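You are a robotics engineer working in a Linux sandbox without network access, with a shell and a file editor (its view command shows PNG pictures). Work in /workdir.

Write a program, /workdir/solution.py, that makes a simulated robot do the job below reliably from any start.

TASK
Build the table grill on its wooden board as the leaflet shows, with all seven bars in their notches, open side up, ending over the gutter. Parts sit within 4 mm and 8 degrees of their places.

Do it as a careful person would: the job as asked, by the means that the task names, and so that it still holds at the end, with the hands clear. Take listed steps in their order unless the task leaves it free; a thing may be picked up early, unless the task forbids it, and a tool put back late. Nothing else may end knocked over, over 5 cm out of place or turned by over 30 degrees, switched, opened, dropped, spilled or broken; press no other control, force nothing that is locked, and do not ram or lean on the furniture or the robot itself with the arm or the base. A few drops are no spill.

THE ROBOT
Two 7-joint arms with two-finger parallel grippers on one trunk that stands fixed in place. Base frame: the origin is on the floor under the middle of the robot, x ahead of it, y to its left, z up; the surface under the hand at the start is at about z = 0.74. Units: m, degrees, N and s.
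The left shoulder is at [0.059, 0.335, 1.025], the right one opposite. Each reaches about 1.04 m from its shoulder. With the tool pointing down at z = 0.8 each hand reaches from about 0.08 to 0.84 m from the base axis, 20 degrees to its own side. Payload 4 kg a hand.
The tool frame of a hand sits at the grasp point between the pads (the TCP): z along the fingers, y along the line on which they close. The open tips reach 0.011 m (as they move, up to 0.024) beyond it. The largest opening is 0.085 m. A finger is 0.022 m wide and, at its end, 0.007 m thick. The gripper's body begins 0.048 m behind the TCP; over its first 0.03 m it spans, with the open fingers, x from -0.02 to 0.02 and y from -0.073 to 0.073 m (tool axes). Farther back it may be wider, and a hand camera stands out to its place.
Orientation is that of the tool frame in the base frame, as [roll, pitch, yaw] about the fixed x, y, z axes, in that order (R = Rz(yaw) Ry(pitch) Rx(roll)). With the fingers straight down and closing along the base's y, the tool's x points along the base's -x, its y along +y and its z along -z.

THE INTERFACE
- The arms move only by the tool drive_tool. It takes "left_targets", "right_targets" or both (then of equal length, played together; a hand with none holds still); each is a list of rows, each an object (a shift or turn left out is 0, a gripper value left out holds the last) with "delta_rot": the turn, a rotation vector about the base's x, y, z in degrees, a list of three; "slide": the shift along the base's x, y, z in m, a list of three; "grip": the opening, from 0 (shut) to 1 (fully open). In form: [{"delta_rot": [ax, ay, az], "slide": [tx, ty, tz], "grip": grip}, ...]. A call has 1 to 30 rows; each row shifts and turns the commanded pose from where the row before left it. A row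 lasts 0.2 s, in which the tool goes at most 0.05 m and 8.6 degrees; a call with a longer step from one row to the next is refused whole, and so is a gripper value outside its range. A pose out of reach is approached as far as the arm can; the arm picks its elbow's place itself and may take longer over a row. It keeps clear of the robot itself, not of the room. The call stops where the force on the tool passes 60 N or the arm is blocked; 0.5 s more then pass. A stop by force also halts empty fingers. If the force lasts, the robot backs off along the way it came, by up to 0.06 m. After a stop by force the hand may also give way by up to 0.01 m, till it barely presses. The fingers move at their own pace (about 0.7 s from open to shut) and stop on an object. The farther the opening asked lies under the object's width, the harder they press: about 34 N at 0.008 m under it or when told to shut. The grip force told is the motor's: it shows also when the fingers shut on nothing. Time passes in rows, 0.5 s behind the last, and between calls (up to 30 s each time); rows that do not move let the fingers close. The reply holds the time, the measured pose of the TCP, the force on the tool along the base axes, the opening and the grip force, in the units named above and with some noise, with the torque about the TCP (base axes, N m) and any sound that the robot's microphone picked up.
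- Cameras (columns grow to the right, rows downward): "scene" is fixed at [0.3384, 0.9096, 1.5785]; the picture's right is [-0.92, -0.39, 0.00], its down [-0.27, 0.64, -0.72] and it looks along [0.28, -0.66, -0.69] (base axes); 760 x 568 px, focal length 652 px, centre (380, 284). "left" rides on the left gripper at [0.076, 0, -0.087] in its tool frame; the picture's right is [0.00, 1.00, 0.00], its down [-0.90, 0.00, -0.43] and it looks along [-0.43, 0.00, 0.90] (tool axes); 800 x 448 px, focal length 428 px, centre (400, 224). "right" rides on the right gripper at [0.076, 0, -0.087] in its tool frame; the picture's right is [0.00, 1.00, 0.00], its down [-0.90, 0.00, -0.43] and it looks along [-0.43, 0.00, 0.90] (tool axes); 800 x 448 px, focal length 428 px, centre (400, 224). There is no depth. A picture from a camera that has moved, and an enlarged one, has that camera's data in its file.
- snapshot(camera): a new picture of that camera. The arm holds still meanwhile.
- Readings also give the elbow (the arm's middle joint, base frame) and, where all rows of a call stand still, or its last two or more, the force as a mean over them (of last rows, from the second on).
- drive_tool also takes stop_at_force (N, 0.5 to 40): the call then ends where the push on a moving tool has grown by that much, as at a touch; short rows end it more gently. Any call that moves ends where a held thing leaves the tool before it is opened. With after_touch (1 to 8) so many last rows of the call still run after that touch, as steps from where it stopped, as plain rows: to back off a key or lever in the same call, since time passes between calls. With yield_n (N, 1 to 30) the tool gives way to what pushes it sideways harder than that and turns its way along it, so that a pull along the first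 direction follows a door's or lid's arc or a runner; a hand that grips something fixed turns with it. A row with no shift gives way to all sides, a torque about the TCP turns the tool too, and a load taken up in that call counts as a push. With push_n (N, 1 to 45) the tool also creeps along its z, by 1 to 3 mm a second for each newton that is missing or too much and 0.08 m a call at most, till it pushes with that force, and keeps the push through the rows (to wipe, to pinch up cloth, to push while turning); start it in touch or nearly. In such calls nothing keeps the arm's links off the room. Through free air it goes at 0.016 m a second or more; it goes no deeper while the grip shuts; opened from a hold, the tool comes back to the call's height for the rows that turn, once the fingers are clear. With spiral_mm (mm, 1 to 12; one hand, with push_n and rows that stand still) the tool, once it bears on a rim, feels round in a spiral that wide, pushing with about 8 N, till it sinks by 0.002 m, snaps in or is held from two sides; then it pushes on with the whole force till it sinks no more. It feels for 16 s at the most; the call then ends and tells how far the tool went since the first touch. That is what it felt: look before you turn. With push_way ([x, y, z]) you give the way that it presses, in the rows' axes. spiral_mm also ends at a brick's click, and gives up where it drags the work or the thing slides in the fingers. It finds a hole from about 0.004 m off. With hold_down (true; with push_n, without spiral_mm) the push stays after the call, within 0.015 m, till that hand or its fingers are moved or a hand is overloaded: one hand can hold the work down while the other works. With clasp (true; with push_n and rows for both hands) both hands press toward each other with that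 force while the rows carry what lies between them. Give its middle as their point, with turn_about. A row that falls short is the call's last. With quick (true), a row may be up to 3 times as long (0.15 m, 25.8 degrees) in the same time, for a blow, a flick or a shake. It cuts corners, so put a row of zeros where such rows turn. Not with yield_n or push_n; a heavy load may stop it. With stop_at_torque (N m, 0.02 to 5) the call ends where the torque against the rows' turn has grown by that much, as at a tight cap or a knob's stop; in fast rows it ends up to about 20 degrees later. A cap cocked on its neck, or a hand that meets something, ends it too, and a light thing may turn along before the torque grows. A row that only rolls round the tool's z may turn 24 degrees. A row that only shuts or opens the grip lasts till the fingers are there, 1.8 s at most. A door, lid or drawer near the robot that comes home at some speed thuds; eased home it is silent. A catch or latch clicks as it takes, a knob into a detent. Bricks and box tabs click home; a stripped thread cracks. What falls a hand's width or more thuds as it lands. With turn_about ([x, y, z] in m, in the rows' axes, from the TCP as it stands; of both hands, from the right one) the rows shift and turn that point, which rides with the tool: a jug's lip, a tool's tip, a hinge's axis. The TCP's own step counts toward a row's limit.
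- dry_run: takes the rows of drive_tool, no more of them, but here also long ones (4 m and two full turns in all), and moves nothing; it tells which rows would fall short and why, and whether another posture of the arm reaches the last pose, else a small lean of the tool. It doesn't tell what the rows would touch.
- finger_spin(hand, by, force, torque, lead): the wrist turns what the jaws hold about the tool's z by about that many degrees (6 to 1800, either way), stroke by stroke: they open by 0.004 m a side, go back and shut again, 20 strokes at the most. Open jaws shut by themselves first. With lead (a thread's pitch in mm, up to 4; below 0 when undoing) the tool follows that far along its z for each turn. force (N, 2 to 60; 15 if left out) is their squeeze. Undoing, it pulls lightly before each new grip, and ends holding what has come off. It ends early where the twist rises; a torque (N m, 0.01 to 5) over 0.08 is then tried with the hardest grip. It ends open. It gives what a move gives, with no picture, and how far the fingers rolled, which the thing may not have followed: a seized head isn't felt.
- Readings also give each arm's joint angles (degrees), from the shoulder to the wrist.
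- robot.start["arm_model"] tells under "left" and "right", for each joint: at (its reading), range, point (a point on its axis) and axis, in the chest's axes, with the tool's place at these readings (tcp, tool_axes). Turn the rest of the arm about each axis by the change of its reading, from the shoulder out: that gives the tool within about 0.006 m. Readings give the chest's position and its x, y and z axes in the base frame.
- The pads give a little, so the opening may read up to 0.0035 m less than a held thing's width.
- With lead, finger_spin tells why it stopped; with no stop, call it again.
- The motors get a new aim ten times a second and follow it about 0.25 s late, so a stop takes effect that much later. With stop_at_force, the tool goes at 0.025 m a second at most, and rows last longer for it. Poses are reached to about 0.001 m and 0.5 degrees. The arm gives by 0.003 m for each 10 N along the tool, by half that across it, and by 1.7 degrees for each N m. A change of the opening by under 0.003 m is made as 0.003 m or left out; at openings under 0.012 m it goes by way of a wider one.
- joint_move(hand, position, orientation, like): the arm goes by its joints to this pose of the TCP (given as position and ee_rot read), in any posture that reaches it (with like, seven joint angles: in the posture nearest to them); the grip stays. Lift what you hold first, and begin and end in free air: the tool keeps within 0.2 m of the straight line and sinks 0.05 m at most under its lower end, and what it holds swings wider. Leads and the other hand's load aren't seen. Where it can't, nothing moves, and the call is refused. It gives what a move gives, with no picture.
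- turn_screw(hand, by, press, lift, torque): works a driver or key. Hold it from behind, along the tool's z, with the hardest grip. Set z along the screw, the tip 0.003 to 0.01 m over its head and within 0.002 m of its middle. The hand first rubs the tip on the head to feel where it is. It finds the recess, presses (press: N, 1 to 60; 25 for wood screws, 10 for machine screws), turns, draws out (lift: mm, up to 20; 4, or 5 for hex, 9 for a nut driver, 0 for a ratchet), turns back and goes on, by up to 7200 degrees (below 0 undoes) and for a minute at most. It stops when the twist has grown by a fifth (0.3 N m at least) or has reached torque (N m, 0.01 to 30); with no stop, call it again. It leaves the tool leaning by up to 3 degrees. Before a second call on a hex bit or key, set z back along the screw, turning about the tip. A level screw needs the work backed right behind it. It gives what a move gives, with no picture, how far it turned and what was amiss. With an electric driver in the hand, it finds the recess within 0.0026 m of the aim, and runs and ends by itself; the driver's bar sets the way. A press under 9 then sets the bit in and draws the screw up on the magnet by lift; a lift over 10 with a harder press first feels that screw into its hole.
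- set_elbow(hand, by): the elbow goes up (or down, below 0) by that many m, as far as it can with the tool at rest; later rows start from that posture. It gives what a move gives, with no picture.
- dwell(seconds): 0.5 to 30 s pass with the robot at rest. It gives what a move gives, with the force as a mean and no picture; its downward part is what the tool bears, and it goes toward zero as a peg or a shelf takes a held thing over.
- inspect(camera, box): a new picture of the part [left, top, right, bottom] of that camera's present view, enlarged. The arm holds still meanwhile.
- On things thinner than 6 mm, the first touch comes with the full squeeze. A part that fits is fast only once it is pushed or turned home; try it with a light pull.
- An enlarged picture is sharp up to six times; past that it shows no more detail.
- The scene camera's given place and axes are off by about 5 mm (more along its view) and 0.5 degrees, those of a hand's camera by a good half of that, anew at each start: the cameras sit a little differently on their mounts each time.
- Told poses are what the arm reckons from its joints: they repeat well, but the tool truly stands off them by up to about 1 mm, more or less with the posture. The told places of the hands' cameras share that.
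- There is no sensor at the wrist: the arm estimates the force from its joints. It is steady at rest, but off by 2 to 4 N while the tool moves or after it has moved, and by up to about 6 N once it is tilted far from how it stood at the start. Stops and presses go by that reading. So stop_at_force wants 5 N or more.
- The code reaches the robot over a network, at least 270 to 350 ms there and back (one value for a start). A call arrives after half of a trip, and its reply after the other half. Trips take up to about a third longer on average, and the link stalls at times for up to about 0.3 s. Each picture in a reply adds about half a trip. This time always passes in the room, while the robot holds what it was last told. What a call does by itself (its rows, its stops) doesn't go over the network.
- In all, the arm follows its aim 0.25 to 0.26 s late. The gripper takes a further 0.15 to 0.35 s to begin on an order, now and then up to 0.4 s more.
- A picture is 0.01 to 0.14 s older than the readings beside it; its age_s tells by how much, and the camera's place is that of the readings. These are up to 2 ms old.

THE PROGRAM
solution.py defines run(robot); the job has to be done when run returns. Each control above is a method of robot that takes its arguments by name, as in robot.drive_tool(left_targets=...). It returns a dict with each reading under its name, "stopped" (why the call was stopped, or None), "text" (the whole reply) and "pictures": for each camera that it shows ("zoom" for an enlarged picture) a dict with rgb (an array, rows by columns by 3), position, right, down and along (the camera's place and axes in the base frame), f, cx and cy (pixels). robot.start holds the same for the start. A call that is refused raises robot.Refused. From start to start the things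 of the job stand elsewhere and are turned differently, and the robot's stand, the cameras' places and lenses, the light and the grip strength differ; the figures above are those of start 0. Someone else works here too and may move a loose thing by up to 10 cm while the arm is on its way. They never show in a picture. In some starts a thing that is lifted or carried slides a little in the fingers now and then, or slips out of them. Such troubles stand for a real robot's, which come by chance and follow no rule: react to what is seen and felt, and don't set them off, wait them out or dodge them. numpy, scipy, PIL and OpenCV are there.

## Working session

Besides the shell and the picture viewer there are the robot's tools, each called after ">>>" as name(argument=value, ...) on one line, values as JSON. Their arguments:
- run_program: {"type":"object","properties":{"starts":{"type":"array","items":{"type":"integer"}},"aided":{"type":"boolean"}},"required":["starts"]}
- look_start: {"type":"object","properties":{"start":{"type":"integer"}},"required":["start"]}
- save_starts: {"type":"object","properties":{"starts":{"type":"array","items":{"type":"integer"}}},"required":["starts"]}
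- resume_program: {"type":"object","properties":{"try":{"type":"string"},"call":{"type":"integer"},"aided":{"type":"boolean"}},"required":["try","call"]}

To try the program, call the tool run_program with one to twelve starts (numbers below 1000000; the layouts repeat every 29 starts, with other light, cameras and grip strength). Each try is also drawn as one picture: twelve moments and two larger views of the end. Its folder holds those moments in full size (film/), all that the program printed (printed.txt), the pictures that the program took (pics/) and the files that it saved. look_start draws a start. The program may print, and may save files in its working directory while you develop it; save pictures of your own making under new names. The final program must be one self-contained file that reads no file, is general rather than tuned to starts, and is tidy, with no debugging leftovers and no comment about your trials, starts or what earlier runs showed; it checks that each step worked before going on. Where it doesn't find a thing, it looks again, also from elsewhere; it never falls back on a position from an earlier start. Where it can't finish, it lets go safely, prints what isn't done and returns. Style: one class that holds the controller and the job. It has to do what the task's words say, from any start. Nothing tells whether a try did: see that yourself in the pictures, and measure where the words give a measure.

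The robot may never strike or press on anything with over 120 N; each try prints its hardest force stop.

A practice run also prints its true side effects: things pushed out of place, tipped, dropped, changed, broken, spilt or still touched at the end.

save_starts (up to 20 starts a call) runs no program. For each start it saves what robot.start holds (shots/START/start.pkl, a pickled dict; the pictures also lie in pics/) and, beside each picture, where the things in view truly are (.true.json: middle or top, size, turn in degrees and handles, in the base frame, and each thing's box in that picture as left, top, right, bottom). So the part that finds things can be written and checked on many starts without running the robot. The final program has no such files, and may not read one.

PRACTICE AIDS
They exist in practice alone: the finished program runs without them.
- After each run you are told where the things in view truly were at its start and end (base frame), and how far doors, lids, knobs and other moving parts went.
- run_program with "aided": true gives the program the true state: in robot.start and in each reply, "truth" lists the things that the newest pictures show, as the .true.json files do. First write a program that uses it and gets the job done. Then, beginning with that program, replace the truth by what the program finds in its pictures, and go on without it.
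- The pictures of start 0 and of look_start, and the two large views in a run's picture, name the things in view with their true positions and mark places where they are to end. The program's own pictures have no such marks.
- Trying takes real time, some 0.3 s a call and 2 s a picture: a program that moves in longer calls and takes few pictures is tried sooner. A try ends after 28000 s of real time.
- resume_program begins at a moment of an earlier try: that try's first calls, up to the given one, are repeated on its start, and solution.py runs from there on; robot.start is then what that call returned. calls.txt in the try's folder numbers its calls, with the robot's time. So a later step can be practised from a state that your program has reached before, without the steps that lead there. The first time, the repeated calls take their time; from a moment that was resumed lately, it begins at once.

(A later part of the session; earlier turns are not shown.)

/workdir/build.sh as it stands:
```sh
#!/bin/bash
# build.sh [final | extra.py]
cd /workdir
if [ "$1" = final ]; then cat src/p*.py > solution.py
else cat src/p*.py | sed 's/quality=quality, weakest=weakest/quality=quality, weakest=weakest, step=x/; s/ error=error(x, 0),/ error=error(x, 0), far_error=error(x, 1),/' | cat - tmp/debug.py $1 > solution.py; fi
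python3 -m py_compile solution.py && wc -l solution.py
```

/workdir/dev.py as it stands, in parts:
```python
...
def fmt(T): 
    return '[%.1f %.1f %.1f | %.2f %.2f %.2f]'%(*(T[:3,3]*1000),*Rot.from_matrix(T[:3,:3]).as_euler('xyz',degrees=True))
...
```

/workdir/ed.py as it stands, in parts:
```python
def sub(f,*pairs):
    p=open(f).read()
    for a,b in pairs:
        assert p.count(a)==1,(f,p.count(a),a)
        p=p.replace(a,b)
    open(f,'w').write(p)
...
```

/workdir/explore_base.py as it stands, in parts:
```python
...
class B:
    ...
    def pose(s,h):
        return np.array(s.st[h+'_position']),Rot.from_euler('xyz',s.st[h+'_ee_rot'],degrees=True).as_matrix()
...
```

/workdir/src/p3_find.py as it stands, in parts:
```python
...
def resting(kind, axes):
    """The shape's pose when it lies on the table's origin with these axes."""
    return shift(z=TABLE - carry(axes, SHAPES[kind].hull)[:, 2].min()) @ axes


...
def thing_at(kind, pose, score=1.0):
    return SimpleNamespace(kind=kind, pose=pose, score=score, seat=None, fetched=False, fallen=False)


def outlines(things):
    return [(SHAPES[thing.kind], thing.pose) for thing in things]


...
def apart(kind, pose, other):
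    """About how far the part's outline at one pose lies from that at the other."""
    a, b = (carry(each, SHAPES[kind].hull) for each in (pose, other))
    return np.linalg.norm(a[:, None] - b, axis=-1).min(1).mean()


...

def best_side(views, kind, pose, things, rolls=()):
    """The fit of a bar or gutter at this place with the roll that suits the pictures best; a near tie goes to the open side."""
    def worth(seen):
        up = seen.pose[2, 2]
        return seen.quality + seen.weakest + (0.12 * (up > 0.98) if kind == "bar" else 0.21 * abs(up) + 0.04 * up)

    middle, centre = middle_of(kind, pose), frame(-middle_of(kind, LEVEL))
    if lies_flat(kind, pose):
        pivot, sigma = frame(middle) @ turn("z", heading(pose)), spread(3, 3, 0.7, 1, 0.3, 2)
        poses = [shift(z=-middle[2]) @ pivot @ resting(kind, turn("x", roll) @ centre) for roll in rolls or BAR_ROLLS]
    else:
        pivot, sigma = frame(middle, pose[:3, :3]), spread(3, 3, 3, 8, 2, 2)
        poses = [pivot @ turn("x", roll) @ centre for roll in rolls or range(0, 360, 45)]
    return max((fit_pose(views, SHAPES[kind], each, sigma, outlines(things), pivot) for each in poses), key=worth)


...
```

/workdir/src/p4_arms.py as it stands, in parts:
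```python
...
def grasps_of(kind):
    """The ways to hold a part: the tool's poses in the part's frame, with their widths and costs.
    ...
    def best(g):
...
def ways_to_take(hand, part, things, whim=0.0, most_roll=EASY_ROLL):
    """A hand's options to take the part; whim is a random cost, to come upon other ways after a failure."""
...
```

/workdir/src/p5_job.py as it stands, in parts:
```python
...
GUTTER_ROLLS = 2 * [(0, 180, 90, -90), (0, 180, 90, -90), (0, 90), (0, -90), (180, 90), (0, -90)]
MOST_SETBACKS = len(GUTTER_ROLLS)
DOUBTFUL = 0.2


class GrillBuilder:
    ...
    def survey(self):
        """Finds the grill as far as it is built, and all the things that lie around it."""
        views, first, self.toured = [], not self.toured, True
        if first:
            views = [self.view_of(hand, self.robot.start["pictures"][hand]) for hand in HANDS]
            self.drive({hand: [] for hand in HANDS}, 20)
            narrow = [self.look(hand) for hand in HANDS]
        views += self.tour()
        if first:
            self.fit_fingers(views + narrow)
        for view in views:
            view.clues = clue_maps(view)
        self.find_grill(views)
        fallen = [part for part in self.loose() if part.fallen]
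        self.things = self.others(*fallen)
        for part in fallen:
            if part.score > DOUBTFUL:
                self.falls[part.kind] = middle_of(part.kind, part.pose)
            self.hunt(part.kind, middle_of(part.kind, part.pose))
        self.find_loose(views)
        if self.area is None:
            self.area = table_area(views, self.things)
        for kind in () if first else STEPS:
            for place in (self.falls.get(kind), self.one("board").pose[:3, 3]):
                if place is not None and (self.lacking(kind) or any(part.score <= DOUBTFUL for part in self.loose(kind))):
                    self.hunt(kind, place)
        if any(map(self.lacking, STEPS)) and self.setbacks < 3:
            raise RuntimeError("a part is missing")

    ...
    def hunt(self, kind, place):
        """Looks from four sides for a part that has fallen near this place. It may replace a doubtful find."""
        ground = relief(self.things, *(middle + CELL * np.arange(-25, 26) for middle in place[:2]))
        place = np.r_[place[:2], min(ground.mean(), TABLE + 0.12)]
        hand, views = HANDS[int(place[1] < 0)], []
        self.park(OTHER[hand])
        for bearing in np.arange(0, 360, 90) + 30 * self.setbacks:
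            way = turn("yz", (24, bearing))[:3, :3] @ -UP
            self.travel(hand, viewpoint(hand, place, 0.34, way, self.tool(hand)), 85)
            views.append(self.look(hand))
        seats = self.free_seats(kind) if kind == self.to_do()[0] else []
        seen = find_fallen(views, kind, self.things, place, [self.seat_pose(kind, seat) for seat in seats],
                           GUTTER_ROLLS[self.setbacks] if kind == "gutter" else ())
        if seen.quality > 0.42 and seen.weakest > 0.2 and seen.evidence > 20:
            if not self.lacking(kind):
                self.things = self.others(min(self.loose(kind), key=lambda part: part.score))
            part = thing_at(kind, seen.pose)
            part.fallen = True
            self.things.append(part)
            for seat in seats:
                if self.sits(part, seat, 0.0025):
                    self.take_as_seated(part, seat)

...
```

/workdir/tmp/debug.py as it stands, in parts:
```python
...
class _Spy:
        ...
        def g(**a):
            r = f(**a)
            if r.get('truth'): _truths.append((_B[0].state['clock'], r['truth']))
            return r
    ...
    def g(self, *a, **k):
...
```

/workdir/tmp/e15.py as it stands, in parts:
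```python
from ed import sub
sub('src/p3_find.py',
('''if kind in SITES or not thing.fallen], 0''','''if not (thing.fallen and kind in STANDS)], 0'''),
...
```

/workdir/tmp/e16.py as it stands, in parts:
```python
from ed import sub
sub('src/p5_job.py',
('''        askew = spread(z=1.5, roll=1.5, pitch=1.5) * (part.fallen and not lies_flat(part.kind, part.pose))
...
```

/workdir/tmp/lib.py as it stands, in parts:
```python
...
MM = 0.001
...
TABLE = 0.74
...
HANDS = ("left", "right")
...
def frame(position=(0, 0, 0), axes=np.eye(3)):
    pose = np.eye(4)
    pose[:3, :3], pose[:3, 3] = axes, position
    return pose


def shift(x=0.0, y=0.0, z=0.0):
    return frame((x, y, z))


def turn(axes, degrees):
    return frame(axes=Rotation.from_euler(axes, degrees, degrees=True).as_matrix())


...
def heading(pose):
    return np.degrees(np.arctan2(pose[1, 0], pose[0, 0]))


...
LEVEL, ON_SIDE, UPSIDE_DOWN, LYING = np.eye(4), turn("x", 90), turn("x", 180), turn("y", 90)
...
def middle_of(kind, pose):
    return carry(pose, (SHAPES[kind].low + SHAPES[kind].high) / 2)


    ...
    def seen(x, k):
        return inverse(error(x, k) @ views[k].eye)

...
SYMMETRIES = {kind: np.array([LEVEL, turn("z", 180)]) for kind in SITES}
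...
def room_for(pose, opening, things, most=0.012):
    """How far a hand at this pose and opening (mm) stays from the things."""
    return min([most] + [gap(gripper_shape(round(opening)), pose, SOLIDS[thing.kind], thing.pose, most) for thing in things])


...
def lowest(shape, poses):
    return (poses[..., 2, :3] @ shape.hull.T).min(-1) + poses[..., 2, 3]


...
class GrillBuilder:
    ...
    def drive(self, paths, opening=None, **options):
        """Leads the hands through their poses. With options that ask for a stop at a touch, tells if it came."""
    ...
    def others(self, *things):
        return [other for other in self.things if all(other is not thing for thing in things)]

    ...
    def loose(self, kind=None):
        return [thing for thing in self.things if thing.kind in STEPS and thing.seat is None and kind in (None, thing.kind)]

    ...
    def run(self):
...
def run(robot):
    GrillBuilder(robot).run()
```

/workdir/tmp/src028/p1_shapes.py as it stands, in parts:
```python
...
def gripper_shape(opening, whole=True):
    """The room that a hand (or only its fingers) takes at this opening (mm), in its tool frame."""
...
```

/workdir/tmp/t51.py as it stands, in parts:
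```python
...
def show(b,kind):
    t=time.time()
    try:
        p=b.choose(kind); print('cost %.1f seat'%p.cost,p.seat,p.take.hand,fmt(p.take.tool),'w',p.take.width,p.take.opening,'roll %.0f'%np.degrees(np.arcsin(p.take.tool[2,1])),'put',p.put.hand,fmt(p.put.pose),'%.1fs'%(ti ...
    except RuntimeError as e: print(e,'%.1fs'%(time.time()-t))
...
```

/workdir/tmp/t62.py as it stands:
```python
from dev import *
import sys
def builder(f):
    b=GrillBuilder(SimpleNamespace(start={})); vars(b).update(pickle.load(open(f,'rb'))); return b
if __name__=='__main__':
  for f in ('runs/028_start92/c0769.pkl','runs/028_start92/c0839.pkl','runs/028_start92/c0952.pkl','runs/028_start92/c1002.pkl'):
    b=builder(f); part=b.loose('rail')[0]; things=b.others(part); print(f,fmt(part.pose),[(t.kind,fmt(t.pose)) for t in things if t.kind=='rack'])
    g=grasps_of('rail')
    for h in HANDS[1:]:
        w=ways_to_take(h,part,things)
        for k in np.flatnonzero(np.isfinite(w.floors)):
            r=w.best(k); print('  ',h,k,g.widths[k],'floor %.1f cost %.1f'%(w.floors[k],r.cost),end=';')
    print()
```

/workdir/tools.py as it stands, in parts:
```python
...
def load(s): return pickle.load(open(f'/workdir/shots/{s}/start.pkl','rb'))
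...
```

```bash
cd /workdir; awk '$1>=790 && $1<=825' runs/030_start101/log.txt | grep " thing " | cut -c1-110; sed -n 85,320p src/p4_arms.py
```

```text
    return poses[np.argmin(costs)]


def rows_along(start, poses):
    return [dict(slide=(b[:3, 3] - a[:3, 3]).tolist(), delta_rot=rotation_between(a, b).tolist())
            for a, b in zip([start] + poses, poses)]


# ---------------------------------------------------------------- grasps

def site(point, width, bites, cost=0.0, roll=0, tilts=range(-60, 61, 10)):
    """A place to grip (mm) from above, or from a side turned by roll; bites are how far the tips pass it."""
    return SimpleNamespace(pose=shift(*np.multiply(point, MM)) @ turn("x", roll) @ frame(axes=DOWN), width=width,
                           bites=bites, cost=cost, tilts=tilts)


SLIGHT = range(-40, 41, 20)
SITES = dict(
    leg=[site((0, 0, 8), 19, (14, 7)),
         site((0, 0, 10), 19, (4, 2, 0.5), 0.5, tilts=(-55, -50, -45, -40, -35, 35, 40, 45, 50, 55))]
    + [site((0, 0, z), 19, (7.5, 5, 3), 0.5 + z / 15, tilts=(-90, 90)) for z in (0, 3, 14)]
    + [site((x, 0, 0), 64, (5.5,), abs(x) / 8, 90, (0,)) for x in (0, -4, 4, -8, 8)],
    pan=[site((x, y, z), 3, (24, 16), cost + abs(x) / 25) for x in (0, -20, 20) for y, z, cost in ((-78.7, 44, 0), (78.7, 74, 0.3))],
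    ember=[site((x, y, 18), 3, (11, 6), abs(x) / 40) for x in (0, -20, 20) for y in (-40.5, 40.5)],
    gutter=[site((x, y, 15), 2.5, (9, 6, 3), abs(x) / 50) for x in (0, -20, 20, -36, 36, -50, 50) for y in (-11.75, 11.75)]
    + [site((x, 0, 10), width, (bite, 2), abs(x) / 50, roll, SLIGHT) for x in (0, -48, 48)
       for roll, width, bite in ((0, 26, 7), (90, 20, 11), (-90, 20, 11), (180, 26, 7))],
    rail=[site((x, 0, 22), 4, (12, 6, 0), (x / 50) ** 2) for x in (0, -16.5, 16.5, -33, 33, -49.5, 49.5, -82.5, 82.5)]
    + [site((x, 0, 17.5), 35, (8, 4, 0.6), (x / 50) ** 2, roll, (0,)) for x in (-16.5, 16.5, -49.5, 49.5) for roll in (-90, 90)],
    bar=[site((x, 0, 11), 16, (5.5, 3.5, 1.5, -0.5), (x / 40) ** 2) for x in (0, -12, 12, -24, 24, -36, 36, -50, 50, -64, 64)]
    + [site((x, 0, 8), 16, (6.5, 3.5, 1), (x / 40) ** 2, roll, SLIGHT) for x in (0, -24, 24, -45, 45) for roll in (-90, 90, 180)]
    + [site((x, 2 * way, 8), 20, (4.4 - 0.18 * abs(tilt),), 0.5 + (x / 40) ** 2 + abs(tilt) / 30, 56.3 * way, (tilt,))
       for x in (0, -24, 24, -45, 45) for way in (-1, 1) for tilt in SLIGHT]
    + [site((x, y, 14.5), 2, (5.4, 4), 14 + (x / 40) ** 2, tilts=(0,)) for x in (0, -30, 30) for y in (-7, 7)])
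SYMMETRIES = {kind: np.array([LEVEL, turn("z", 180)]) for kind in SITES}
SYMMETRIES.update(pan=np.array([LEVEL]),
                  leg=np.array([end @ turn("z", yaw) for end in (LEVEL, UPSIDE_DOWN) for yaw in range(0, 360, 15)]))
HAND_BOXES = MM * np.array([[(-20, -75, -70), (20, 75, 25)], [(-59, -75, -350), (98, 75, -70)]])
ROLLS = np.array([0, -7, 7, -12, 12, -17, 17, -22, 22, -27, 27, -35, 35, -42, 42, -48, 48])
EASY_ROLL, STEEP_ROLL = 28, 49
MEETINGS = np.array([shift(x, y, z) @ turn("zyx", (yaw, lean, roll)) for x in (0.45, 0.58) for y in (0, -0.1, 0.1)
                     for z in (0.96, 1.04) for yaw in (0, -30, 30) for lean in (0, -25) for roll in (0, -15, 15)])


@lru_cache(None)
def grasps_of(kind):
    """The ways to hold a part: the tool's poses in the part's frame, with their widths and costs.

    A hand may also come with a roll, to which the pads then turn the part; rolls holds these turns.
    Only a thin wall can be pinched with a steep one, and a rail in its rack has room for a slight one.
    The gutter is best held so that the hand's camera sees one of its ends.
    """
    ways = [(spot, spot.pose @ turn("z", flip) @ turn("y", tilt) @ shift(z=(bite - tip_reach(spot.width)) * MM), rank)
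            for spot in SITES[kind] for flip in ((0,) if kind == "leg" else (0, 180)) for tilt in spot.tilts
            for rank, bite in enumerate(spot.bites)]
    turns = np.array([turn("x", roll) for roll in ROLLS[:dict(leg=1, pan=1, rail=7).get(kind)]])
    racked = np.array([kind == "rail" and spot.width < 5 for spot, _, _ in ways])
    pivots = [shift(z=0.008) if in_rack else spot.pose for in_rack, (spot, _, _) in zip(racked, ways)]
    spare = np.array([(spot.bites[rank] - min(spot.bites)) / spot.width for spot, _, rank in ways])
    angles = np.abs(ROLLS[:len(turns)])
    thin = np.array([spot.width <= 3 for spot, _, _ in ways])
    possible = np.where(angles > EASY_ROLL, thin[:, None], np.sin(angles * DEG) / 2 <= spare[:, None])
    possible[racked, 3:] = False
    poses = np.array([pose for _, pose, _ in ways])
    ends = np.array([carry(inverse(pose @ MOUNT), box(-114, 114, 0, 0, 15, 15) * MM) for pose in poses])
    blind = (kind == "gutter") & (np.abs(ends[..., 1]) > 0.46 * ends[..., 2]).all(1)
    return SimpleNamespace(poses=poses, widths=[spot.width for spot, _, _ in ways],
                           costs=np.array([spot.cost + 0.25 * rank for spot, _, rank in ways]) + 1.5 * blind,
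                           rolls=np.array([pivot @ turns @ inverse(pivot) for pivot in pivots]),
                           roll_costs=np.where(possible, 0.2 * angles, np.inf))


def room_for(pose, opening, things, most=0.012):
    """How far a hand at this pose and opening (mm) stays from the things."""
    return min([most] + [gap(gripper_shape(round(opening)), pose, SOLIDS[thing.kind], thing.pose, most) for thing in things])


def near_hand(pose, things, most):
    """The things that may come this near to an open hand at this pose."""
    back = inverse(pose)
    hulls = [carry(back @ thing.pose, SOLIDS[thing.kind].hull) for thing in things]
    return [thing for thing, hull in zip(things, hulls)
            if any((hull.min(0) < high + most).all() and (hull.max(0) > low - most).all() for low, high in HAND_BOXES)]


def lowest(shape, poses):
    return (poses[..., 2, :3] @ shape.hull.T).min(-1) + poses[..., 2, 3]


def crowding(pose, width, spares, part, things):
    """The cost of a hand's nearness to things as it comes down, opens and shuts round the part, and the best opening (mm)."""
    def cost_of(room):
        return 2 * ramp(room, 0.008, 0) ** 2 + 4 * max(-room / MM, 0) if room > -2.5 * MM else np.inf

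    best, things = (np.inf, None), near_hand(pose, things, 0.02)
    in_channel = part.kind == "bar" and width < 3
    shut = cost_of(room_for(pose, width, things)) if lowest(gripper_shape(round(width)), pose) > TABLE + MM else np.inf
    for rank, opening in enumerate(np.add(width, spares)):
        if (0.4 * rank + shut < best[0] and lowest(gripper_shape(round(opening)), pose) > TABLE + MM
                and (opening > 12 if in_channel else room_for(pose, opening, [part], MM) > 0.5 * MM)):
            cost = shut
            for rise in (0, 0.025):
                if 0.4 * rank + cost < best[0]:
                    cost = max(cost, cost_of(room_for(shift(z=rise) @ pose, opening, things)))
            best = min(best, (0.4 * rank + cost, opening), key=lambda entry: entry[0])
    return best


def options(hand, kind, tools, parts, costs, spares, things, most_roll=EASY_ROLL):
    """One end of a move. For each grasp it holds a floor under its cost, and finds its easiest tool pose when asked."""
    grasps = grasps_of(kind)
    costs = costs + np.maximum(strain(hand, tools), strain(hand, shift(z=0.02) @ tools)) + grasps.costs[:, None] / 2
    costs[np.abs(tools[..., 2, 1]) > np.sin(most_roll * DEG)] = np.inf
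    things = [thing for thing in things if min(np.linalg.norm((parts - thing.pose)[:, :2, 3], axis=1)) < 0.55]

    @lru_cache(None)
    def best(g):
        way = SimpleNamespace(cost=np.inf)
        for k in np.argsort(costs[g]):
            if costs[g, k] >= way.cost:
                break
            extra, opening = crowding(tools[g, k], grasps.widths[g], spares, thing_at(kind, parts[k]), things)
            if costs[g, k] + extra < way.cost:
                way = SimpleNamespace(cost=costs[g, k] + extra, hand=hand, tool=tools[g, k], pose=parts[k], opening=opening,
                                      width=grasps.widths[g], held=inverse(grasps.poses[g]))
        return way

    return SimpleNamespace(hand=hand, floors=costs.min(1), best=best)


def ways_to_take(hand, part, things, whim=0.0, most_roll=EASY_ROLL):
    """A hand's options to take the part; whim is a random cost, to come upon other ways after a failure."""
    grasps, turns = grasps_of(part.kind), SYMMETRIES[part.kind]
    aligned = (part.pose @ turns[None, :, None] @ grasps.rolls[:, None]).reshape(len(grasps.poses), -1, 4, 4)
    costs = np.tile(grasps.roll_costs, len(turns)) + whim * RANDOM.random((len(aligned), 1))
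    dip = lowest(SOLIDS[part.kind], part.pose) - lowest(SOLIDS[part.kind], aligned)
    costs[dip > (0.006 if part.kind == "rail" else 0.002)] = np.inf
    return options(hand, part.kind, aligned @ grasps.poses[:, None], np.array([part.pose] * aligned.shape[1]), costs,
                   (20, 13, 8, 5), things, most_roll)


def ways_to_put(hand, kind, places, things):
    """A hand's options to bring a part to one of the places (cost, pose)."""
    ends = np.array([pose @ symmetry for _, pose in places for symmetry in SYMMETRIES[kind]])
    costs = np.repeat([cost for cost, _ in places], len(SYMMETRIES[kind]))
    return options(hand, kind, ends @ grasps_of(kind).poses[:, None], ends, costs, (12, 7, 4), things)


def plan_carry(takes, puts, bound):
    """The easiest move with one hand, if it costs less than bound."""
    plan, floors = None, takes.floors + puts.floors
    for tries, g in enumerate(np.argsort(floors)):
        if floors[g] + 0.02 * tries >= bound:
            break
        if puts.best(g).cost + takes.floors[g] < bound and puts.best(g).cost + takes.best(g).cost < bound:
            bound = takes.best(g).cost + puts.best(g).cost
            plan = SimpleNamespace(cost=bound, take=takes.best(g), put=puts.best(g), meeting=None)
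    return plan


def meeting_for(kind, take, put, things):
    """The cost and the part's pose at which one hand best gives it to the other."""
    a, b = inverse(take.held), inverse(put.held)
    if gap(gripper_shape(round(take.width + 12)), a, gripper_shape(round(put.width + 24)), b, 0.012) < 0.012:
        return np.inf, None
    across = unit(carry(a, -WRIST * UP) - carry(b, -WRIST * UP)) * SIDE[take.hand]
    ahead = unit(np.cross(a[:3, 2] + b[:3, 2], across))
    poses = MEETINGS @ inverse(frame((a + b)[:3, 3] / 2, np.c_[ahead, across, np.cross(ahead, across)]))
    costs = 3 * poses[:, 2, 3] + sum(np.maximum(*(strain(hand, poses @ hold @ shift(z=back), 88) for back in (0, -0.08)))
                                     for hand, hold in ((take.hand, a), (put.hand, b)))
    for k in np.argsort(costs)[:20]:
        if (min(room_for(poses[k] @ hold, 50, things, 0.04) for hold in (a, b)) >= 0.04
                and all(gap(SOLIDS[kind], poses[k], SOLIDS[thing.kind], thing.pose, 0.04) >= 0.04 for thing in things)):
            return costs[k], poses[k]
    return np.inf, None


def plan_handover(kind, takes, puts, things, bound):
    """The easiest move in which one hand takes a long part and the other puts it, if it costs less than bound."""
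    holds, plan = grasps_of(kind).poses, None
    givers, takers = (np.flatnonzero(np.isfinite(ways.floors)) for ways in (takes, puts))
    opposed = np.arccos((holds[givers, :3, 2] @ holds[takers, :3, 2].T).clip(-1, 1)) / np.pi
    floors = takes.floors[givers, None] + puts.floors[takers] + 3 + 2.5 * opposed ** 2
    for back, least in ((-0.015, 0.045), (0.05, 0.08), (0.11, 0.125), (0.25, 0.2)):
        points = holds[:, :3, 3] - back * holds[:, :3, 2]
        floors[np.linalg.norm(points[givers, None] - points[takers], axis=-1) < least] = np.inf
    tries = 0
    for k in np.argsort(floors, None):
        if floors.flat[k] >= bound or tries == 200:
            break
        put = puts.best(takers[k % len(takers)])
        take = takes.best(givers[k // len(takers)]) if put.cost < bound else put
        if take.cost + put.cost + 3 < bound:
            tries += 1
            cost, meeting = meeting_for(kind, take, put, things)
            if take.cost + put.cost + cost < bound:
                bound = take.cost + put.cost + cost
                plan = SimpleNamespace(cost=bound, take=take, put=put, meeting=meeting)
    return plan


def plan_move(part, takes, puts, things, bound):
    """The easiest way to move a part, with each hand's options to take and to put it, if it costs less than bound."""
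    plan = None
    for take, put in zip(takes, puts):
        plan = plan_carry(take, put, plan.cost if plan else bound) or plan
    if part.kind in ("gutter", "rail", "bar"):
        for take, put in zip(takes, puts[::-1]):
            plan = plan_handover(part.kind, take, put, things, plan.cost - 2 if plan else bound) or plan
    if plan:
        plan.part = part
    return plan


def free_spots(part, things, area):
    """Places at which the part could lie on the table with room around it, the nearest first."""
    shape = SOLIDS[part.kind]
    rest = max([LEVEL] + RESTS.get(part.kind, []), key=lambda axes: max(
        (part.pose @ symmetry)[2, :3] @ axes[2, :3] for symmetry in SYMMETRIES[part.kind]))
    room = CELL * cv2.distanceTransform((area & (relief(things) < TABLE + MM)).astype(np.uint8), cv2.DIST_L2, 3)
    cells = np.argwhere(room[::5, ::5] > 0.025) * 5
    cells = cells[(GRID_X[cells[:, 0]] < 0.76) & (np.abs(GRID_Y[cells[:, 1]]) < 0.66)]
    spots = []
    for yaw in range(0, 180 if rest[2, 1] == 0 and part.kind != "pan" else 360, 15):
        pose = turn("z", yaw) @ resting(part.kind, rest)
        body = np.unique(np.rint(carry(pose, shape.probes)[:, :2] / (3 * CELL)).astype(int), axis=0) * 3
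        under = (cells[:, None] + body).clip(0, np.subtract(room.shape, 1))
        least = room[under[..., 0], under[..., 1]].min(1)
        for (i, j), margin in zip(cells[least > 0.016], least[least > 0.016]):
            spot = shift(GRID_X[i], GRID_Y[j]) @ pose
            spots.append((np.linalg.norm((spot - part.pose)[:2, 3]) + 8 * max(0.045 - margin, 0) + max(spot[0, 3] - 0.62, 0), spot))
    chosen = []
    for _, spot in sorted(spots, key=lambda entry: entry[0]):
        if all(np.linalg.norm((spot - other)[:2, 3]) + 0.1 * np.linalg.norm((spot - other)[:2, :3]) > 0.1 for other in chosen):
            chosen.append(spot)
            yield spot
```

```bash
cd /workdir; grep -n " thing " runs/030_start101/log.txt | awk '$1+0>0' | cut -c1-120 | sed -n '1,200p' | grep " bar " | tail -22; 
cat > tmp/e17.py <<'EOF'
from ed import sub
sub('src/p4_arms.py',
 ('''(x / 50) ** 2, roll, (0,)) for x in (-16.5, 16.5, -49.5, 49.5) for roll in (-90, 90)],''',
  '''(x / 50) ** 2, roll, (0,))
       for x in (-16.5, 16.5, -49.5, 49.5, -99, 99) for roll in (-90, 90)],'''))
EOF
PYTHONPATH=. python3 tmp/e17.py; ./build.sh; cat > tmp/t70.py <<'EOF'
import sys; sys.path.insert(0,'tmp')
from t62 import *
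from t51 import show
b=builder('runs/030_start90/c1061.pkl')
print([(t.kind,fmt(t.pose)) for t in b.things if t.kind in('rack','rail')])
show(b,'rail')
part=b.loose('rail')[0]; things=b.others(part); g=grasps_of('rail')
for h in HANDS:
    w=ways_to_take(h,part,things)
    for k in np.flatnonzero(np.isfinite(w.floors)):
        r=w.best(k)
        if np.isfinite(r.cost): print('  ',h,k,g.widths[k],g.poses[k][:3,3].round(3),'floor %.1f cost %.1f'%(w.floors[k],r.cost))
EOF
./py tmp/t70.py; grep -n "rail" src/p1_shapes.py
```

```text
457: 702.8     thing bar [528.8 -524.6 740.0|0.0 0.0 158.4] None 0.38
553: 908.1     thing bar [604.5 111.1 860.0|0.0 0.0 -0.6] 0 0.70
554: 908.1     thing bar [541.1 -311.4 739.9|0.3 0.2 6.5] None 1.00
558: 908.1     thing bar [539.0 -359.0 740.0|0.0 0.0 -0.5] None 0.44
559: 908.1     thing bar [525.5 -434.5 740.0|0.0 0.0 174.0] None 0.44
560: 908.1     thing bar [529.5 -524.7 740.0|0.0 0.0 158.3] None 0.35
561: 908.1     thing bar [518.0 -273.2 764.9|-95.2 0.3 0.8] None 1.00
562: 908.1     thing bar [604.9 111.0 860.7|1.1 0.0 179.1] None 1.00
732:1220.2     thing bar [604.5 111.0 860.0|0.0 0.0 -0.7] 0 0.70
733:1220.2     thing bar [603.7 45.0 860.0|0.0 0.0 -0.7] 2 0.75
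734:1220.2     thing bar [603.3 12.0 860.0|0.0 0.0 -0.7] 3 0.73
735:1220.2     thing bar [602.8 -21.0 860.0|0.0 0.0 -0.7] 4 0.77
736:1220.2     thing bar [604.1 78.0 860.0|0.0 0.0 -0.7] 1 0.83
737:1220.2     thing bar [550.0 -388.6 739.5|0.1 -0.1 164.9] None 1.00
738:1220.2     thing bar [530.0 -232.0 739.4|-0.8 -0.1 1.3] None 1.00
834:1366.5     thing bar [603.9 45.1 860.0|0.0 0.0 -0.7] 2 0.75
835:1366.5     thing bar [603.5 12.1 860.0|0.0 0.0 -0.7] 3 0.73
836:1366.5     thing bar [603.1 -20.9 860.0|0.0 0.0 -0.7] 4 0.77
837:1366.5     thing bar [604.3 78.1 860.0|0.0 0.0 -0.7] 1 0.83
838:1366.5     thing bar [602.3 -86.9 860.0|0.0 0.0 -0.7] 6 0.72
839:1366.5     thing bar [602.7 -53.9 860.0|0.0 0.0 -0.7] 5 0.74
843:1366.5     thing bar [514.6 -265.5 740.0|0.0 0.0 0.9] None 0.45
1971 solution.py
[('rail', '[668.3 -8.3 834.0 | 0.00 0.00 -89.64]'), ('rail', '[667.2 -295.3 742.0 | 91.26 -0.04 -96.55]'), ('rack', '[708.9 -302.6 740.0 | 0.00 0.00 83.61]')]
no rail can be found and reached 9.7s
136:def rail_shape():
145:    rails = mirrored([piece / MM + (0, 24, 8) for piece in rail_shape().pieces], 1)
146:    return make_shape([box(-80, 80, -42, 42, 0, 8)] + mirrored(posts, 0) + rails * full, pitch=3.0)
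156:              gutter=gutter_shape(), rail=rail_shape(), bar=bar_shape(),
```

```bash
cd /workdir; sed -n 125,165p src/p1_shapes.py; cat > tmp/t71.py <<'EOF'
import sys; sys.path.insert(0,'tmp')
from t62 import *
b=builder('runs/030_start90/c1061.pkl')
part=b.loose('rail')[0]; things=b.others(part); g=grasps_of('rail')
print([(t.kind,fmt(t.pose)) for t in things if t.seat is None])
for h in HANDS[1:]:
    w=ways_to_take(h,part,things)
    for k in np.flatnonzero(np.isfinite(w.floors)):
        if abs(g.poses[k][0,3])<.09: continue
        for sym in SYMMETRIES['rail']:
            tool=part.pose@sym@g.poses[k]
            if tool[2,2]<-.9:
                print(h,k,g.widths[k],fmt(tool),'floor %.1f'%w.floors[k],'low %.1f'%((lowest(gripper_shape(35),tool)-TABLE)/MM),[(t.kind,round(room_for(tool,40,[t])/MM,1)) for t in things+[part] if room_for(tool,40,[t])<.01])
EOF
./py tmp/t71.py
```

```text
def gutter_shape():
    walls, fillers = tray(222, 26, 20, 2.5, 4)
    return make_shape(walls, (), 1.5, fillers)


def tray_solid(length, width, height, wall):
    x, y = length / 2, width / 2
    return make_shape([box(-x, x, -y, y, 0, wall)] + mirrored([box(-x, x, y - wall, y, 0, height)], 1)
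                      + mirrored([box(x - wall, x, -y, y, 0, height)], 0), pitch=2.0)


def rail_shape():
    body = prism([(-118, 0), (118, 0), (121, 4), (121, 26), (-121, 26), (-121, 4)], 1, -2, 2)
    teeth = [prism([(x + 4.5, 26), (x + 28.5, 26), (x + 22.5, 35), (x + 10.5, 35)], 1, -2, 2) for x in NOTCHES[:-1]]
    end = [prism([(103.5, 26), (121, 26), (121, 35), (109.5, 35)], 1, -2, 2), box(121, 132, -2, 2, 8, 20)]
    return make_shape([body] + teeth + mirrored(end, 0), pitch=1.2)


def rack_shape(full):
    posts = [box(62, 78, -21, 21, 8, 24)] + mirrored([box(62, 78, 27, 41, 8, 24)], 1)
    rails = mirrored([piece / MM + (0, 24, 8) for piece in rail_shape().pieces], 1)
    return make_shape([box(-80, 80, -42, 42, 0, 8)] + mirrored(posts, 0) + rails * full, pitch=3.0)


def bar_shape():
    side = [prism([(4, 0), (8, 6), (6, 6.6), (3.2, 2)], 0, -82, 82),
            prism([(8, 6), (8, 16), (6, 16), (6, 6.6)], 0, -82, 82)]
    return make_shape([prism([(-4, 0), (4, 0), (3.2, 2), (-3.2, 2)], 0, -82, 82)] + mirrored(side, 1), pitch=1.2)


SHAPES = dict(board=board_shape(), leg=leg_shape(), pan=pan_shape(), ember=ember_shape(),
              gutter=gutter_shape(), rail=rail_shape(), bar=bar_shape(),
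              rack=rack_shape(False), full_rack=rack_shape(True),
              block=make_shape([box(-100, 100, -20, 20, 0, 20)], [ring(5.4, 20, x) for x in (-75, -25, 25, 75)], 2.0),
              leaflet=make_shape([prism([(0, 0), (0, 3), (152, 262), (152, 0)], 0, -215, 215)], pitch=4.0))
SOLIDS = dict(SHAPES, ember=tray_solid(170, 84, 24, 3), gutter=tray_solid(222, 26, 20, 2.5),
              bar=make_shape([SHAPES["bar"].hull / MM]),
              leg=make_shape([np.vstack([ring(radius, z * way, count=8) for way in (-1, 1)])
                              for radius, z in ((9.5, 20), (5, 32))]))


[('board', '[619.6 -8.6 740.0 | 0.00 0.00 -89.50]'), ('leaflet', '[828.2 34.2 740.0 | 0.00 0.00 -93.82]'), ('rack', '[708.9 -302.6 740.0 | 0.00 0.00 83.61]'), ('block', '[463.6 0.0 740.0 | 0.00 0.00 90.15]'), ('bar', '[420.3 -120.4 740.0 | 0.00 0.00 89.52]'), ('bar', '[505.3 -232.2 740.0 | 0.00 0.00 178.91]'), ('bar', '[514.8 -319.8 740.0 | 0.00 0.00 167.39]'), ('bar', '[479.2 -395.8 740.0 | 0.00 0.00 168.82]'), ('bar', '[533.6 -264.9 740.0 | 0.00 0.00 0.06]'), ('bar', '[567.2 -454.2 740.0 | 0.00 0.00 172.39]'), ('bar', '[578.5 -561.8 740.0 | 0.00 0.00 141.43]')]
right 750 35 [660.8 -194.9 756.9 | 178.74 0.04 83.45] floor 2.0 low -7.0 [('pan', np.float64(-15.4)), ('ember', np.float64(7.1)), ('rail', np.float64(-16.9)), ('rack', np.float64(8.6)), ('rail', np.float64(2.5))]
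right 751 35 [660.7 -194.9 760.9 | 178.74 0.04 83.45] floor 2.1 low -3.0 [('pan', np.float64(-11.5)), ('rail', np.float64(-16.2)), ('rail', np.float64(2.5))]
right 752 35 [660.6 -194.9 764.3 | 178.74 0.04 83.45] floor 2.2 low 0.4 [('pan', np.float64(-8.1)), ('rail', np.float64(-16.7)), ('rail', np.float64(2.5))]
right 753 35 [660.8 -194.9 756.9 | -178.74 -0.04 -96.55] floor 2.4 low -7.0 [('pan', np.float64(0.5)), ('rail', np.float64(-4.1)), ('rack', np.float64(8.6)), ('rail', np.float64(2.5))]
right 754 35 [660.7 -194.9 760.9 | -178.74 -0.04 -96.55] floor 2.6 low -3.0 [('pan', np.float64(0.5)), ('rail', np.float64(-4.1)), ('rail', np.float64(2.5))]
right 755 35 [660.6 -194.9 764.3 | -178.74 -0.04 -96.55] floor 2.7 low 0.4 [('pan', np.float64(0.5)), ('rail', np.float64(-4.1)), ('rail', np.float64(2.5))]
right 756 35 [638.2 -391.6 757.0 | -178.74 -0.04 -96.55] floor 2.1 low -6.8 [('rack', np.float64(5.4)), ('rail', np.float64(2.5))]
right 757 35 [638.1 -391.6 761.0 | -178.74 -0.04 -96.55] floor 2.2 low -2.8 [('rack', np.float64(5.4)), ('rail', np.float64(2.5))]
right 758 35 [638.1 -391.6 764.4 | -178.74 -0.04 -96.55] floor 2.3 low 0.6 [('rack', np.float64(5.4)), ('rail', np.float64(2.5))]
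right 759 35 [638.2 -391.6 757.0 | 178.74 0.04 83.45] floor 2.0 low -6.8 [('rack', np.float64(5.4)), ('rail', np.float64(2.5))]
right 760 35 [638.1 -391.6 761.0 | 178.74 0.04 83.45] floor 2.1 low -2.8 [('rack', np.float64(5.4)), ('rail', np.float64(2.5))]
right 761 35 [638.1 -391.6 764.4 | 178.74 0.04 83.45] floor 2.2 low 0.6 [('rack', np.float64(5.4)), ('rail', np.float64(2.5))]
right 762 35 [638.2 -391.6 757.0 | 178.74 0.04 83.45] floor 2.0 low -6.8 [('rack', np.float64(5.4)), ('rail', np.float64(2.5))]
right 763 35 [638.1 -391.6 761.0 | 178.74 0.04 83.45] floor 2.1 low -2.8 [('rack', np.float64(5.4)), ('rail', np.float64(2.5))]
right 764 35 [638.1 -391.6 764.4 | 178.74 0.04 83.45] floor 2.2 low 0.6 [('rack', np.float64(5.4)), ('rail', np.float64(2.5))]
right 765 35 [638.2 -391.6 757.0 | -178.74 -0.04 -96.55] floor 2.1 low -6.8 [('rack', np.float64(5.4)), ('rail', np.float64(2.5))]
right 766 35 [638.1 -391.6 761.0 | -178.74 -0.04 -96.55] floor 2.2 low -2.8 [('rack', np.float64(5.4)), ('rail', np.float64(2.5))]
right 767 35 [638.1 -391.6 764.4 | -178.74 -0.04 -96.55] floor 2.3 low 0.6 [('rack', np.float64(5.4)), ('rail', np.float64(2.5))]
right 768 35 [660.8 -194.9 756.9 | -178.74 -0.04 -96.55] floor 2.4 low -7.0 [('pan', np.float64(0.5)), ('rail', np.float64(-4.1)), ('rack', np.float64(8.6)), ('rail', np.float64(2.5))]
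right 769 35 [660.7 -194.9 760.9 | -178.74 -0.04 -96.55] floor 2.6 low -3.0 [('pan', np.float64(0.5)), ('rail', np.float64(-4.1)), ('rail', np.float64(2.5))]
right 770 35 [660.6 -194.9 764.3 | -178.74 -0.04 -96.55] floor 2.7 low 0.4 [('pan', np.float64(0.5)), ('rail', np.float64(-4.1)), ('rail', np.float64(2.5))]
right 771 35 [660.8 -194.9 756.9 | 178.74 0.04 83.45] floor 2.0 low -7.0 [('pan', np.float64(-15.4)), ('ember', np.float64(7.1)), ('rail', np.float64(-16.9)), ('rack', np.float64(8.6)), ('rail', np.float64(2.5))]
right 772 35 [660.7 -194.9 760.9 | 178.74 0.04 83.45] floor 2.1 low -3.0 [('pan', np.float64(-11.5)), ('rail', np.float64(-16.2)), ('rail', np.float64(2.5))]
right 773 35 [660.6 -194.9 764.3 | 178.74 0.04 83.45] floor 2.2 low 0.4 [('pan', np.float64(-8.1)), ('rail', np.float64(-16.7)), ('rail', np.float64(2.5))]
```

```bash
cd /workdir; grep -h " thing " runs/02[4-9]_*/log.txt runs/030_*/log.txt | awk '{s=$NF; k=$3; if ($(NF-1)=="None" && s<=0.2) print k, s}' | sort | uniq -c; grep " thing bar" runs/030_start101/log.txt | awk '$NF<=0.3' | cut -c1-100; grep -n "thing" tmp/debug.py | head
```

```text
      1 bar 0.07
      2 bar 0.08
      1 bar 0.09
      1 bar 0.14
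      1 bar 0.15
      5 bar 0.16
      3 bar 0.17
      2 bar 0.18
      3 bar 0.19
      3 bar 0.20
      1 block 0.09
      1 block 0.10
      1 block 0.11
      4 block 0.13
      3 block 0.14
      2 block 0.15
      8 block 0.16
      4 block 0.17
      3 block 0.18
      2 block 0.20
      2 gutter 0.08
      1 gutter 0.09
      2 gutter 0.10
      3 gutter 0.11
      2 gutter 0.13
      1 gutter 0.14
      4 leaflet 0.15
      1 leg 0.07
      2 leg 0.10
      1 leg 0.11
      2 leg 0.12
      1 leg 0.16
      1 rack 0.09
      1 rack 0.10
      1 rack 0.13
      5 rack 0.14
      2 rack 0.16
      5 rack 0.17
      5 rack 0.18
      3 rack 0.19
      7 rack 0.20
      1 rail 0.13
45:            _overlay(v, [(SHAPES[t.kind], t.pose, outlines([o for o in _B[0].things if o is not t]), (0, 200, 255)) for t in _B[0].things if t.kind in ('board', 'pan') and t.kind != kind] + [(shape, r.pose, blockers, (0, 255, 0))], 'f%03d_%d.jpg' % (_n[0], k))
79:def _things(s, r=None, *a, **k):
80:    for t in s.things: L('  thing', t.kind, F(t.pose), t.seat, '%.2f' % getattr(t, 'score', 0))
82:for _m in ('first_survey', 'survey'): _wrap(_m, _things, lambda s, *a, **k: L('SURVEY'))
91:    pickle.dump(dict(views=[_dump(v) for v in _last['views']], things=s.things, area=s.area, mounts=s.mounts, truths=_truths[-8:]), open('s%02d.pkl' % _last['n'], 'wb'))
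97:def find_fallen(views, kind, things, around, guesses, rolls):
98:    t = time.process_time(); r = _find_fallen(views, kind, things, around, guesses, rolls); _n[0] += 1
100:    for k, v in enumerate(views): _overlay(v, [(SHAPES[kind], r.pose, outlines(things), (0, 255, 0))], 'f%03d_%d.jpg' % (_n[0], k))
101:    pickle.dump(dict(views=[_dump(v) for v in views], kind=kind, things=things, around=around, guesses=guesses, result=r, truths=_truths[-4:]), open('h%03d.pkl' % _n[0], 'wb'))
118:    print('end', b.state['clock'], 'seated', sum(t.seat is not None for t in b.things))
```

```bash
cd /workdir; cp -r src tmp/src030; cat > tmp/e18.py <<'EOF'
from ed import sub
sub('src/p5_job.py',
 ('''MOST_SETBACKS = len(GUTTER_ROLLS)
DOUBTFUL = 0.2
''','''MOST_SETBACKS = len(GUTTER_ROLLS)
'''),
 ('''            if part.score > DOUBTFUL:
''','''            if not doubtful(part):
'''),
 ('''any(part.score <= DOUBTFUL for part in self.loose(kind))''','''any(map(doubtful, self.loose(kind)))'''),
 ('''        if seen.quality > 0.42 and seen.weakest > 0.2 and seen.evidence > 20:
''','''        known = any(thing.kind == kind and not doubtful(thing) and apart(kind, seen.pose, thing.pose) < 0.006
                    for thing in self.things)
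        if seen.quality > 0.42 and seen.weakest > 0.2 and seen.evidence > 20 and not known:
'''),
 ('''            part = thing_at(kind, seen.pose)
''','''            part = thing_at(kind, levelled(seen.pose) if kind == "rail" else seen.pose)
'''))
sub('src/p3_find.py',
 ('''def outlines(things):
''','''def doubtful(thing):
    """Whether a find showed so faintly that it may be a mistake."""
    return thing.score <= (0.1 if thing.kind == "bar" else 0.2)


def outlines(things):
'''),
 ('''def best_side(views''','''def levelled(pose):
    """A rail's pose, without the fit's slight tilt where it lies on the bare table."""
    middle = middle_of("rail", pose)
    if middle[2] > TABLE + 0.004:
        return pose
    side = turn("x", 90 * np.sign(pose[2, 1])) @ frame(-middle_of("rail", LEVEL))
    return shift(*middle[:2]) @ turn("z", heading(pose)) @ resting("rail", side)


def best_side(views'''))
EOF
PYTHONPATH=. python3 tmp/e18.py; grep -n DOUBTFUL src/* tmp/debug.py; ./build.sh; cat > tmp/t70.py <<'EOF'
import sys; sys.path.insert(0,'tmp')
from t62 import *
from t51 import show
b=builder('runs/030_start90/c1061.pkl')
part=b.loose('rail')[0]; print(fmt(part.pose)); part.pose=levelled(part.pose); print(fmt(part.pose))
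show(b,'rail')
EOF
./py tmp/t70.py; grep -n "def middle_of" -A4 src/*.py
```

```text
1986 solution.py
[667.2 -295.3 742.0 | 91.26 -0.04 -96.55]
[667.2 -295.3 742.0 | 90.00 0.00 -96.55]
cost 6.0 seat 1 right [638.6 -391.7 764.7 | 180.00 0.00 83.45] w 35 55 roll 0 put left [572.3 -9.0 834.0 | 0.00 0.00 -89.64] 2.3s
src/p1_shapes.py:166:def middle_of(kind, pose):
src/p1_shapes.py-167-    return carry(pose, (SHAPES[kind].low + SHAPES[kind].high) / 2)
src/p1_shapes.py-168-
src/p1_shapes.py-169-
src/p1_shapes.py-170-def tip_reach(opening):
```

```bash
cd /workdir; cat tmp/drops2.py; echo ------; cat tmp/drops4.py; sed -n 100,125p tmp/debug.py; grep -n "1061\|1060\|1062" runs/030_start90/calls.txt | cut -c1-150
```

```text
import os; _rng = np.random.default_rng(int(time.time() * 1000) % 100000 + os.getpid())
_done = set(); _choose = GrillBuilder.choose
def _to(b, part, roll):
    things = b.others(part); there = thing_at(part.kind, shift(*part.pose[:2, 3]) @ resting(part.kind, turn('x', roll)))
    takes = [ways_to_take(h, part, things) for h in HANDS]; best = None
    for spot in itertools.islice(free_spots(there, things, b.area), 6):
        best = plan_move(part, takes, [ways_to_put(h, part.kind, [(0, spot)], things) for h in HANDS], things, best.cost if best else 20) or best
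    if not best: return print('no flip plan')
    best.seat = None; b.cpu = 0; _plan(b, best); b.carry_out(best); part.fallen = True; L('TEST FLIP', roll); print('%.0f' % b.state['clock'], 'FLIP', roll); raise RuntimeError('test')
def _choose2(b, kind):
    if kind == 'gutter' and kind not in _done:
        _done.add(kind); _to(b, b.one('gutter'), _rng.choice([90, -90, 90, -90, 180]))
    if kind == 'bar' and _rng.random() < 2: raise SystemExit
    return _choose(b, kind)
_place = GrillBuilder.place
def _place2(b, plan):
    key = (plan.part.kind, plan.seat)
    if key[0] == 'rail' and key not in _done:
        _done.add(key); h = b.hold.hand; things = b.others(plan.part)
        if key[1] == 0:
            b.hold.width = 4; spot = b.spot_for(b.hold); b.bring(shift(z=.04) @ spot @ turn('x', _rng.choice([-15, 15])))
        else:
            b.move(h, within_reach(h, shift(*_rng.normal(size=2) * .03, _rng.random() * .04 + .02) @ b.tool(h)))
        L('TEST DROP rail', F(b.tool(h) @ b.hold.held)); print('%.0f' % b.state['clock'], 'DROP rail'); b.grip(h, 9); b.grip(h, 18); b.grip(h, 0)
    return _place(b, plan)
GrillBuilder.place = _place2; GrillBuilder.choose = _choose2
def TEST(b):
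    with suppress(SystemExit): b.run()
------
import os; _rng = np.random.default_rng(int(time.time() * 1000) % 100000 + os.getpid())
_done = set(); _choose = GrillBuilder.choose
def _to(b, part, roll):
    things = b.others(part); there = thing_at(part.kind, shift(*part.pose[:2, 3]) @ resting(part.kind, turn('x', roll)))
    takes = [ways_to_take(h, part, things) for h in HANDS]; best = None
    for spot in itertools.islice(free_spots(there, things, b.area), 6):
        best = plan_move(part, takes, [ways_to_put(h, part.kind, [(0, spot)], things) for h in HANDS], things, best.cost if best else 20) or best
    if not best: return print('no flip plan')
    best.seat = None; b.cpu = 0; _plan(b, best); b.carry_out(best); part.fallen = True; L('TEST FLIP', roll); print('%.0f' % b.state['clock'], 'FLIP', roll); raise RuntimeError('test')
def _choose2(b, kind):
    if kind == 'gutter' and kind not in _done:
        _done.add(kind); _to(b, b.one('gutter'), _rng.choice([90, -90, 90, -90, 180]))
    if kind == 'bar': raise SystemExit
    return _choose(b, kind)
_place = GrillBuilder.place
def _place2(b, plan):
    key = (plan.part.kind, plan.seat)
    if key[0] == 'rail' and key not in _done:
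        _done.add(key); h = b.hold.hand
        b.move(h, within_reach(h, shift(*_rng.normal(size=2) * .006, _rng.random() * .04 + .01) @ b.tool(h)))
        L('TEST DROP rail', F(b.tool(h) @ b.hold.held)); print('%.0f' % b.state['clock'], 'DROP rail'); b.grip(h, 9); b.grip(h, 18); b.grip(h, 0)
    return _place(b, plan)
GrillBuilder.place = _place2; GrillBuilder.choose = _choose2
def TEST(b):
    with suppress(SystemExit): b.run()
    for k, v in enumerate(views): _overlay(v, [(SHAPES[kind], r.pose, outlines(things), (0, 255, 0))], 'f%03d_%d.jpg' % (_n[0], k))
    pickle.dump(dict(views=[_dump(v) for v in views], kind=kind, things=things, around=around, guesses=guesses, result=r, truths=_truths[-4:]), open('h%03d.pkl' % _n[0], 'wb'))
    return r
_best_side = best_side
def best_side(views, *a):
    _quiet.append(1); r = _best_side(views, *a); _quiet.pop()
    if len(views) == 2:
        L('RIVAL', F(r.pose), '%.2f %.2f' % (r.quality, r.weakest))
    return r
def _drift(s, r, hand, p):
    d = inverse(s.tool(hand) @ MOUNT) @ frame(p['position'], np.array([p['right'], p['down'], p['along']]).T)
    if np.linalg.norm(d[:3, 3]) > 0.0028: L('DRIFT', hand, F(d), p.get('age_s'))
_wrap('view_of', _drift)
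for _m in ('pick', 'place', 'park', 'back_off', 'set_down', 'hand_over', 'check_bars', 'hunt', 'finish', 'unwind'): _wrap(_m, None, lambda s, *a, _m=_m, **k: L(_m.upper()))
def run(robot):
    b = _B[0] = GrillBuilder(_Spy(robot))
    try: TEST(b) if 'TEST' in globals() else b.run()
    except Exception: traceback.print_exc(limit=-3); L(traceback.format_exc())
    print('end', b.state['clock'], 'seated', sum(t.seat is not None for t in b.things))
    pickle.dump(dict(things=b.things, mounts=b.mounts, area=b.area, truths=_truths), open('world.pkl', 'wb'))
509:509 1061.4 s drive_tool
510:510 1061.8 s snapshot
```

```bash
cd /workdir; cat > tmp/res90.py <<'EOF'
def TEST(b):
    d = pickle.load(open('/workdir/runs/030_start90/c1061.pkl', 'rb')); d.pop('state', None)
    vars(b).update(d); b.drive({h: [] for h in HANDS}); b.parked = set(); b.setbacks = 0; b.toured = True
    b.run()
EOF
./build.sh tmp/res90.py; sed -n 505,512p runs/030_start90/calls.txt; python3 -c "
import pickle;print(list(pickle.load(open('/workdir/runs/030_start90/c1061.pkl','rb'))))"
```

```text
1990 solution.py
505 1054.1 s drive_tool
506 1054.5 s snapshot
507 1056.9 s drive_tool
508 1057.3 s snapshot
509 1061.4 s drive_tool
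510 1061.8 s snapshot
511 1086.6 s drive_tool
512 1087.1 s snapshot
['mounts', 'things', 'area', 'falls', 'toured', 'parked', 'hold', 'skew', 'setbacks', 'cpu']
```

>>> resume_program(try="030_start90", call=509, aided=true)

```text
start 90: the program ran to its end; ended at 2016 s after 328 calls; force stops 0; side effects: none; picture: runs/031_start90/film.png
truly, at the start (base frame, m): wooden grill board middle [0.619, -0.009, 0.752], turned -90.0 degrees; steel grill leg middle [0.501, 0.013, 0.772], turned -95.0 degrees; steel grill leg middle [0.685, 0.216, 0.772], turned -121.0 degrees; steel grill leg middle [0.494, 0.129, 0.772], turned -86.0 degrees; steel grill leg middle [0.473, -0.115, 0.772], turned 12.0 degrees; black fire pan middle [0.795, 0.414, 0.78], turned 96.0 degrees; brown ember pan middle [0.604, 0.344, 0.752], turned -107.0 degrees; brass grease gutter middle [0.762, -0.031, 0.75], turned -80.0 degrees; notched rail middle [0.685, -0.299, 0.765], turned -96.0 degrees; notched rail middle [0.733, -0.305, 0.765], turned -96.0 degrees; steel channel bar middle [0.56, -0.182, 0.748], turned -89.0 degrees; steel channel bar middle [0.506, -0.232, 0.748], turned -91.0 degrees; steel channel bar middle [0.534, -0.265, 0.748], turned -90.0 degrees; steel channel bar middle [0.515, -0.32, 0.748], turned -102.0 degrees; steel channel bar middle [0.582, -0.558, 0.748], turned -127.0 degrees; steel channel bar middle [0.48, -0.396, 0.748], turned 79.0 degrees
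truly, at the end (base frame, m): wooden grill board middle [0.619, -0.009, 0.752], turned -90.0 degrees; steel grill leg middle [0.56, -0.115, 0.784], turned -5.0 degrees; steel grill leg middle [0.679, 0.096, 0.784], turned 153.0 degrees; steel grill leg middle [0.559, 0.095, 0.784], turned -169.0 degrees; steel grill leg middle [0.681, -0.113, 0.784], turned -62.0 degrees; black fire pan middle [0.605, -0.009, 0.844], turned -90.0 degrees; brown ember pan middle [0.621, -0.009, 0.819], turned -89.0 degrees; brass grease gutter middle [0.526, -0.011, 0.841], turned 91.0 degrees; notched rail middle [0.651, -0.338, 0.746], turned -94.0 degrees; notched rail middle [0.669, -0.009, 0.851], turned -90.0 degrees; steel channel bar middle [0.421, -0.121, 0.748], turned 0.0 degrees; steel channel bar middle [0.506, -0.232, 0.748], turned -91.0 degrees; steel channel bar middle [0.534, -0.265, 0.748], turned -90.0 degrees; steel channel bar middle [0.511, -0.331, 0.748], turned -103.0 degrees; steel channel bar middle [0.582, -0.558, 0.748], turned -127.0 degrees; steel channel bar middle [0.48, -0.396, 0.748], turned 79.0 degrees
1142 TROUBLE drive the fingers are empty
1218 TROUBLE survey a part is missing
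1265 TROUBLE choose no rail can be found and reached
1358 TROUBLE choose no rail can be found and reached
1448 TROUBLE choose no rail can be found and reached
1532 TROUBLE choose no rail can be found and reached
1618 TROUBLE choose no rail can be found and reached
1710 TROUBLE choose no rail can be found and reached
1808 TROUBLE choose no rail can be found and reached
1866 TROUBLE choose no rail can be found and reached
1930 TROUBLE choose no rail can be found and reached
1987 TROUBLE choose no rail can be found and reached
not done: rail, bar, bar, bar, bar, bar, bar, bar
end 2016.0 seated 8
```

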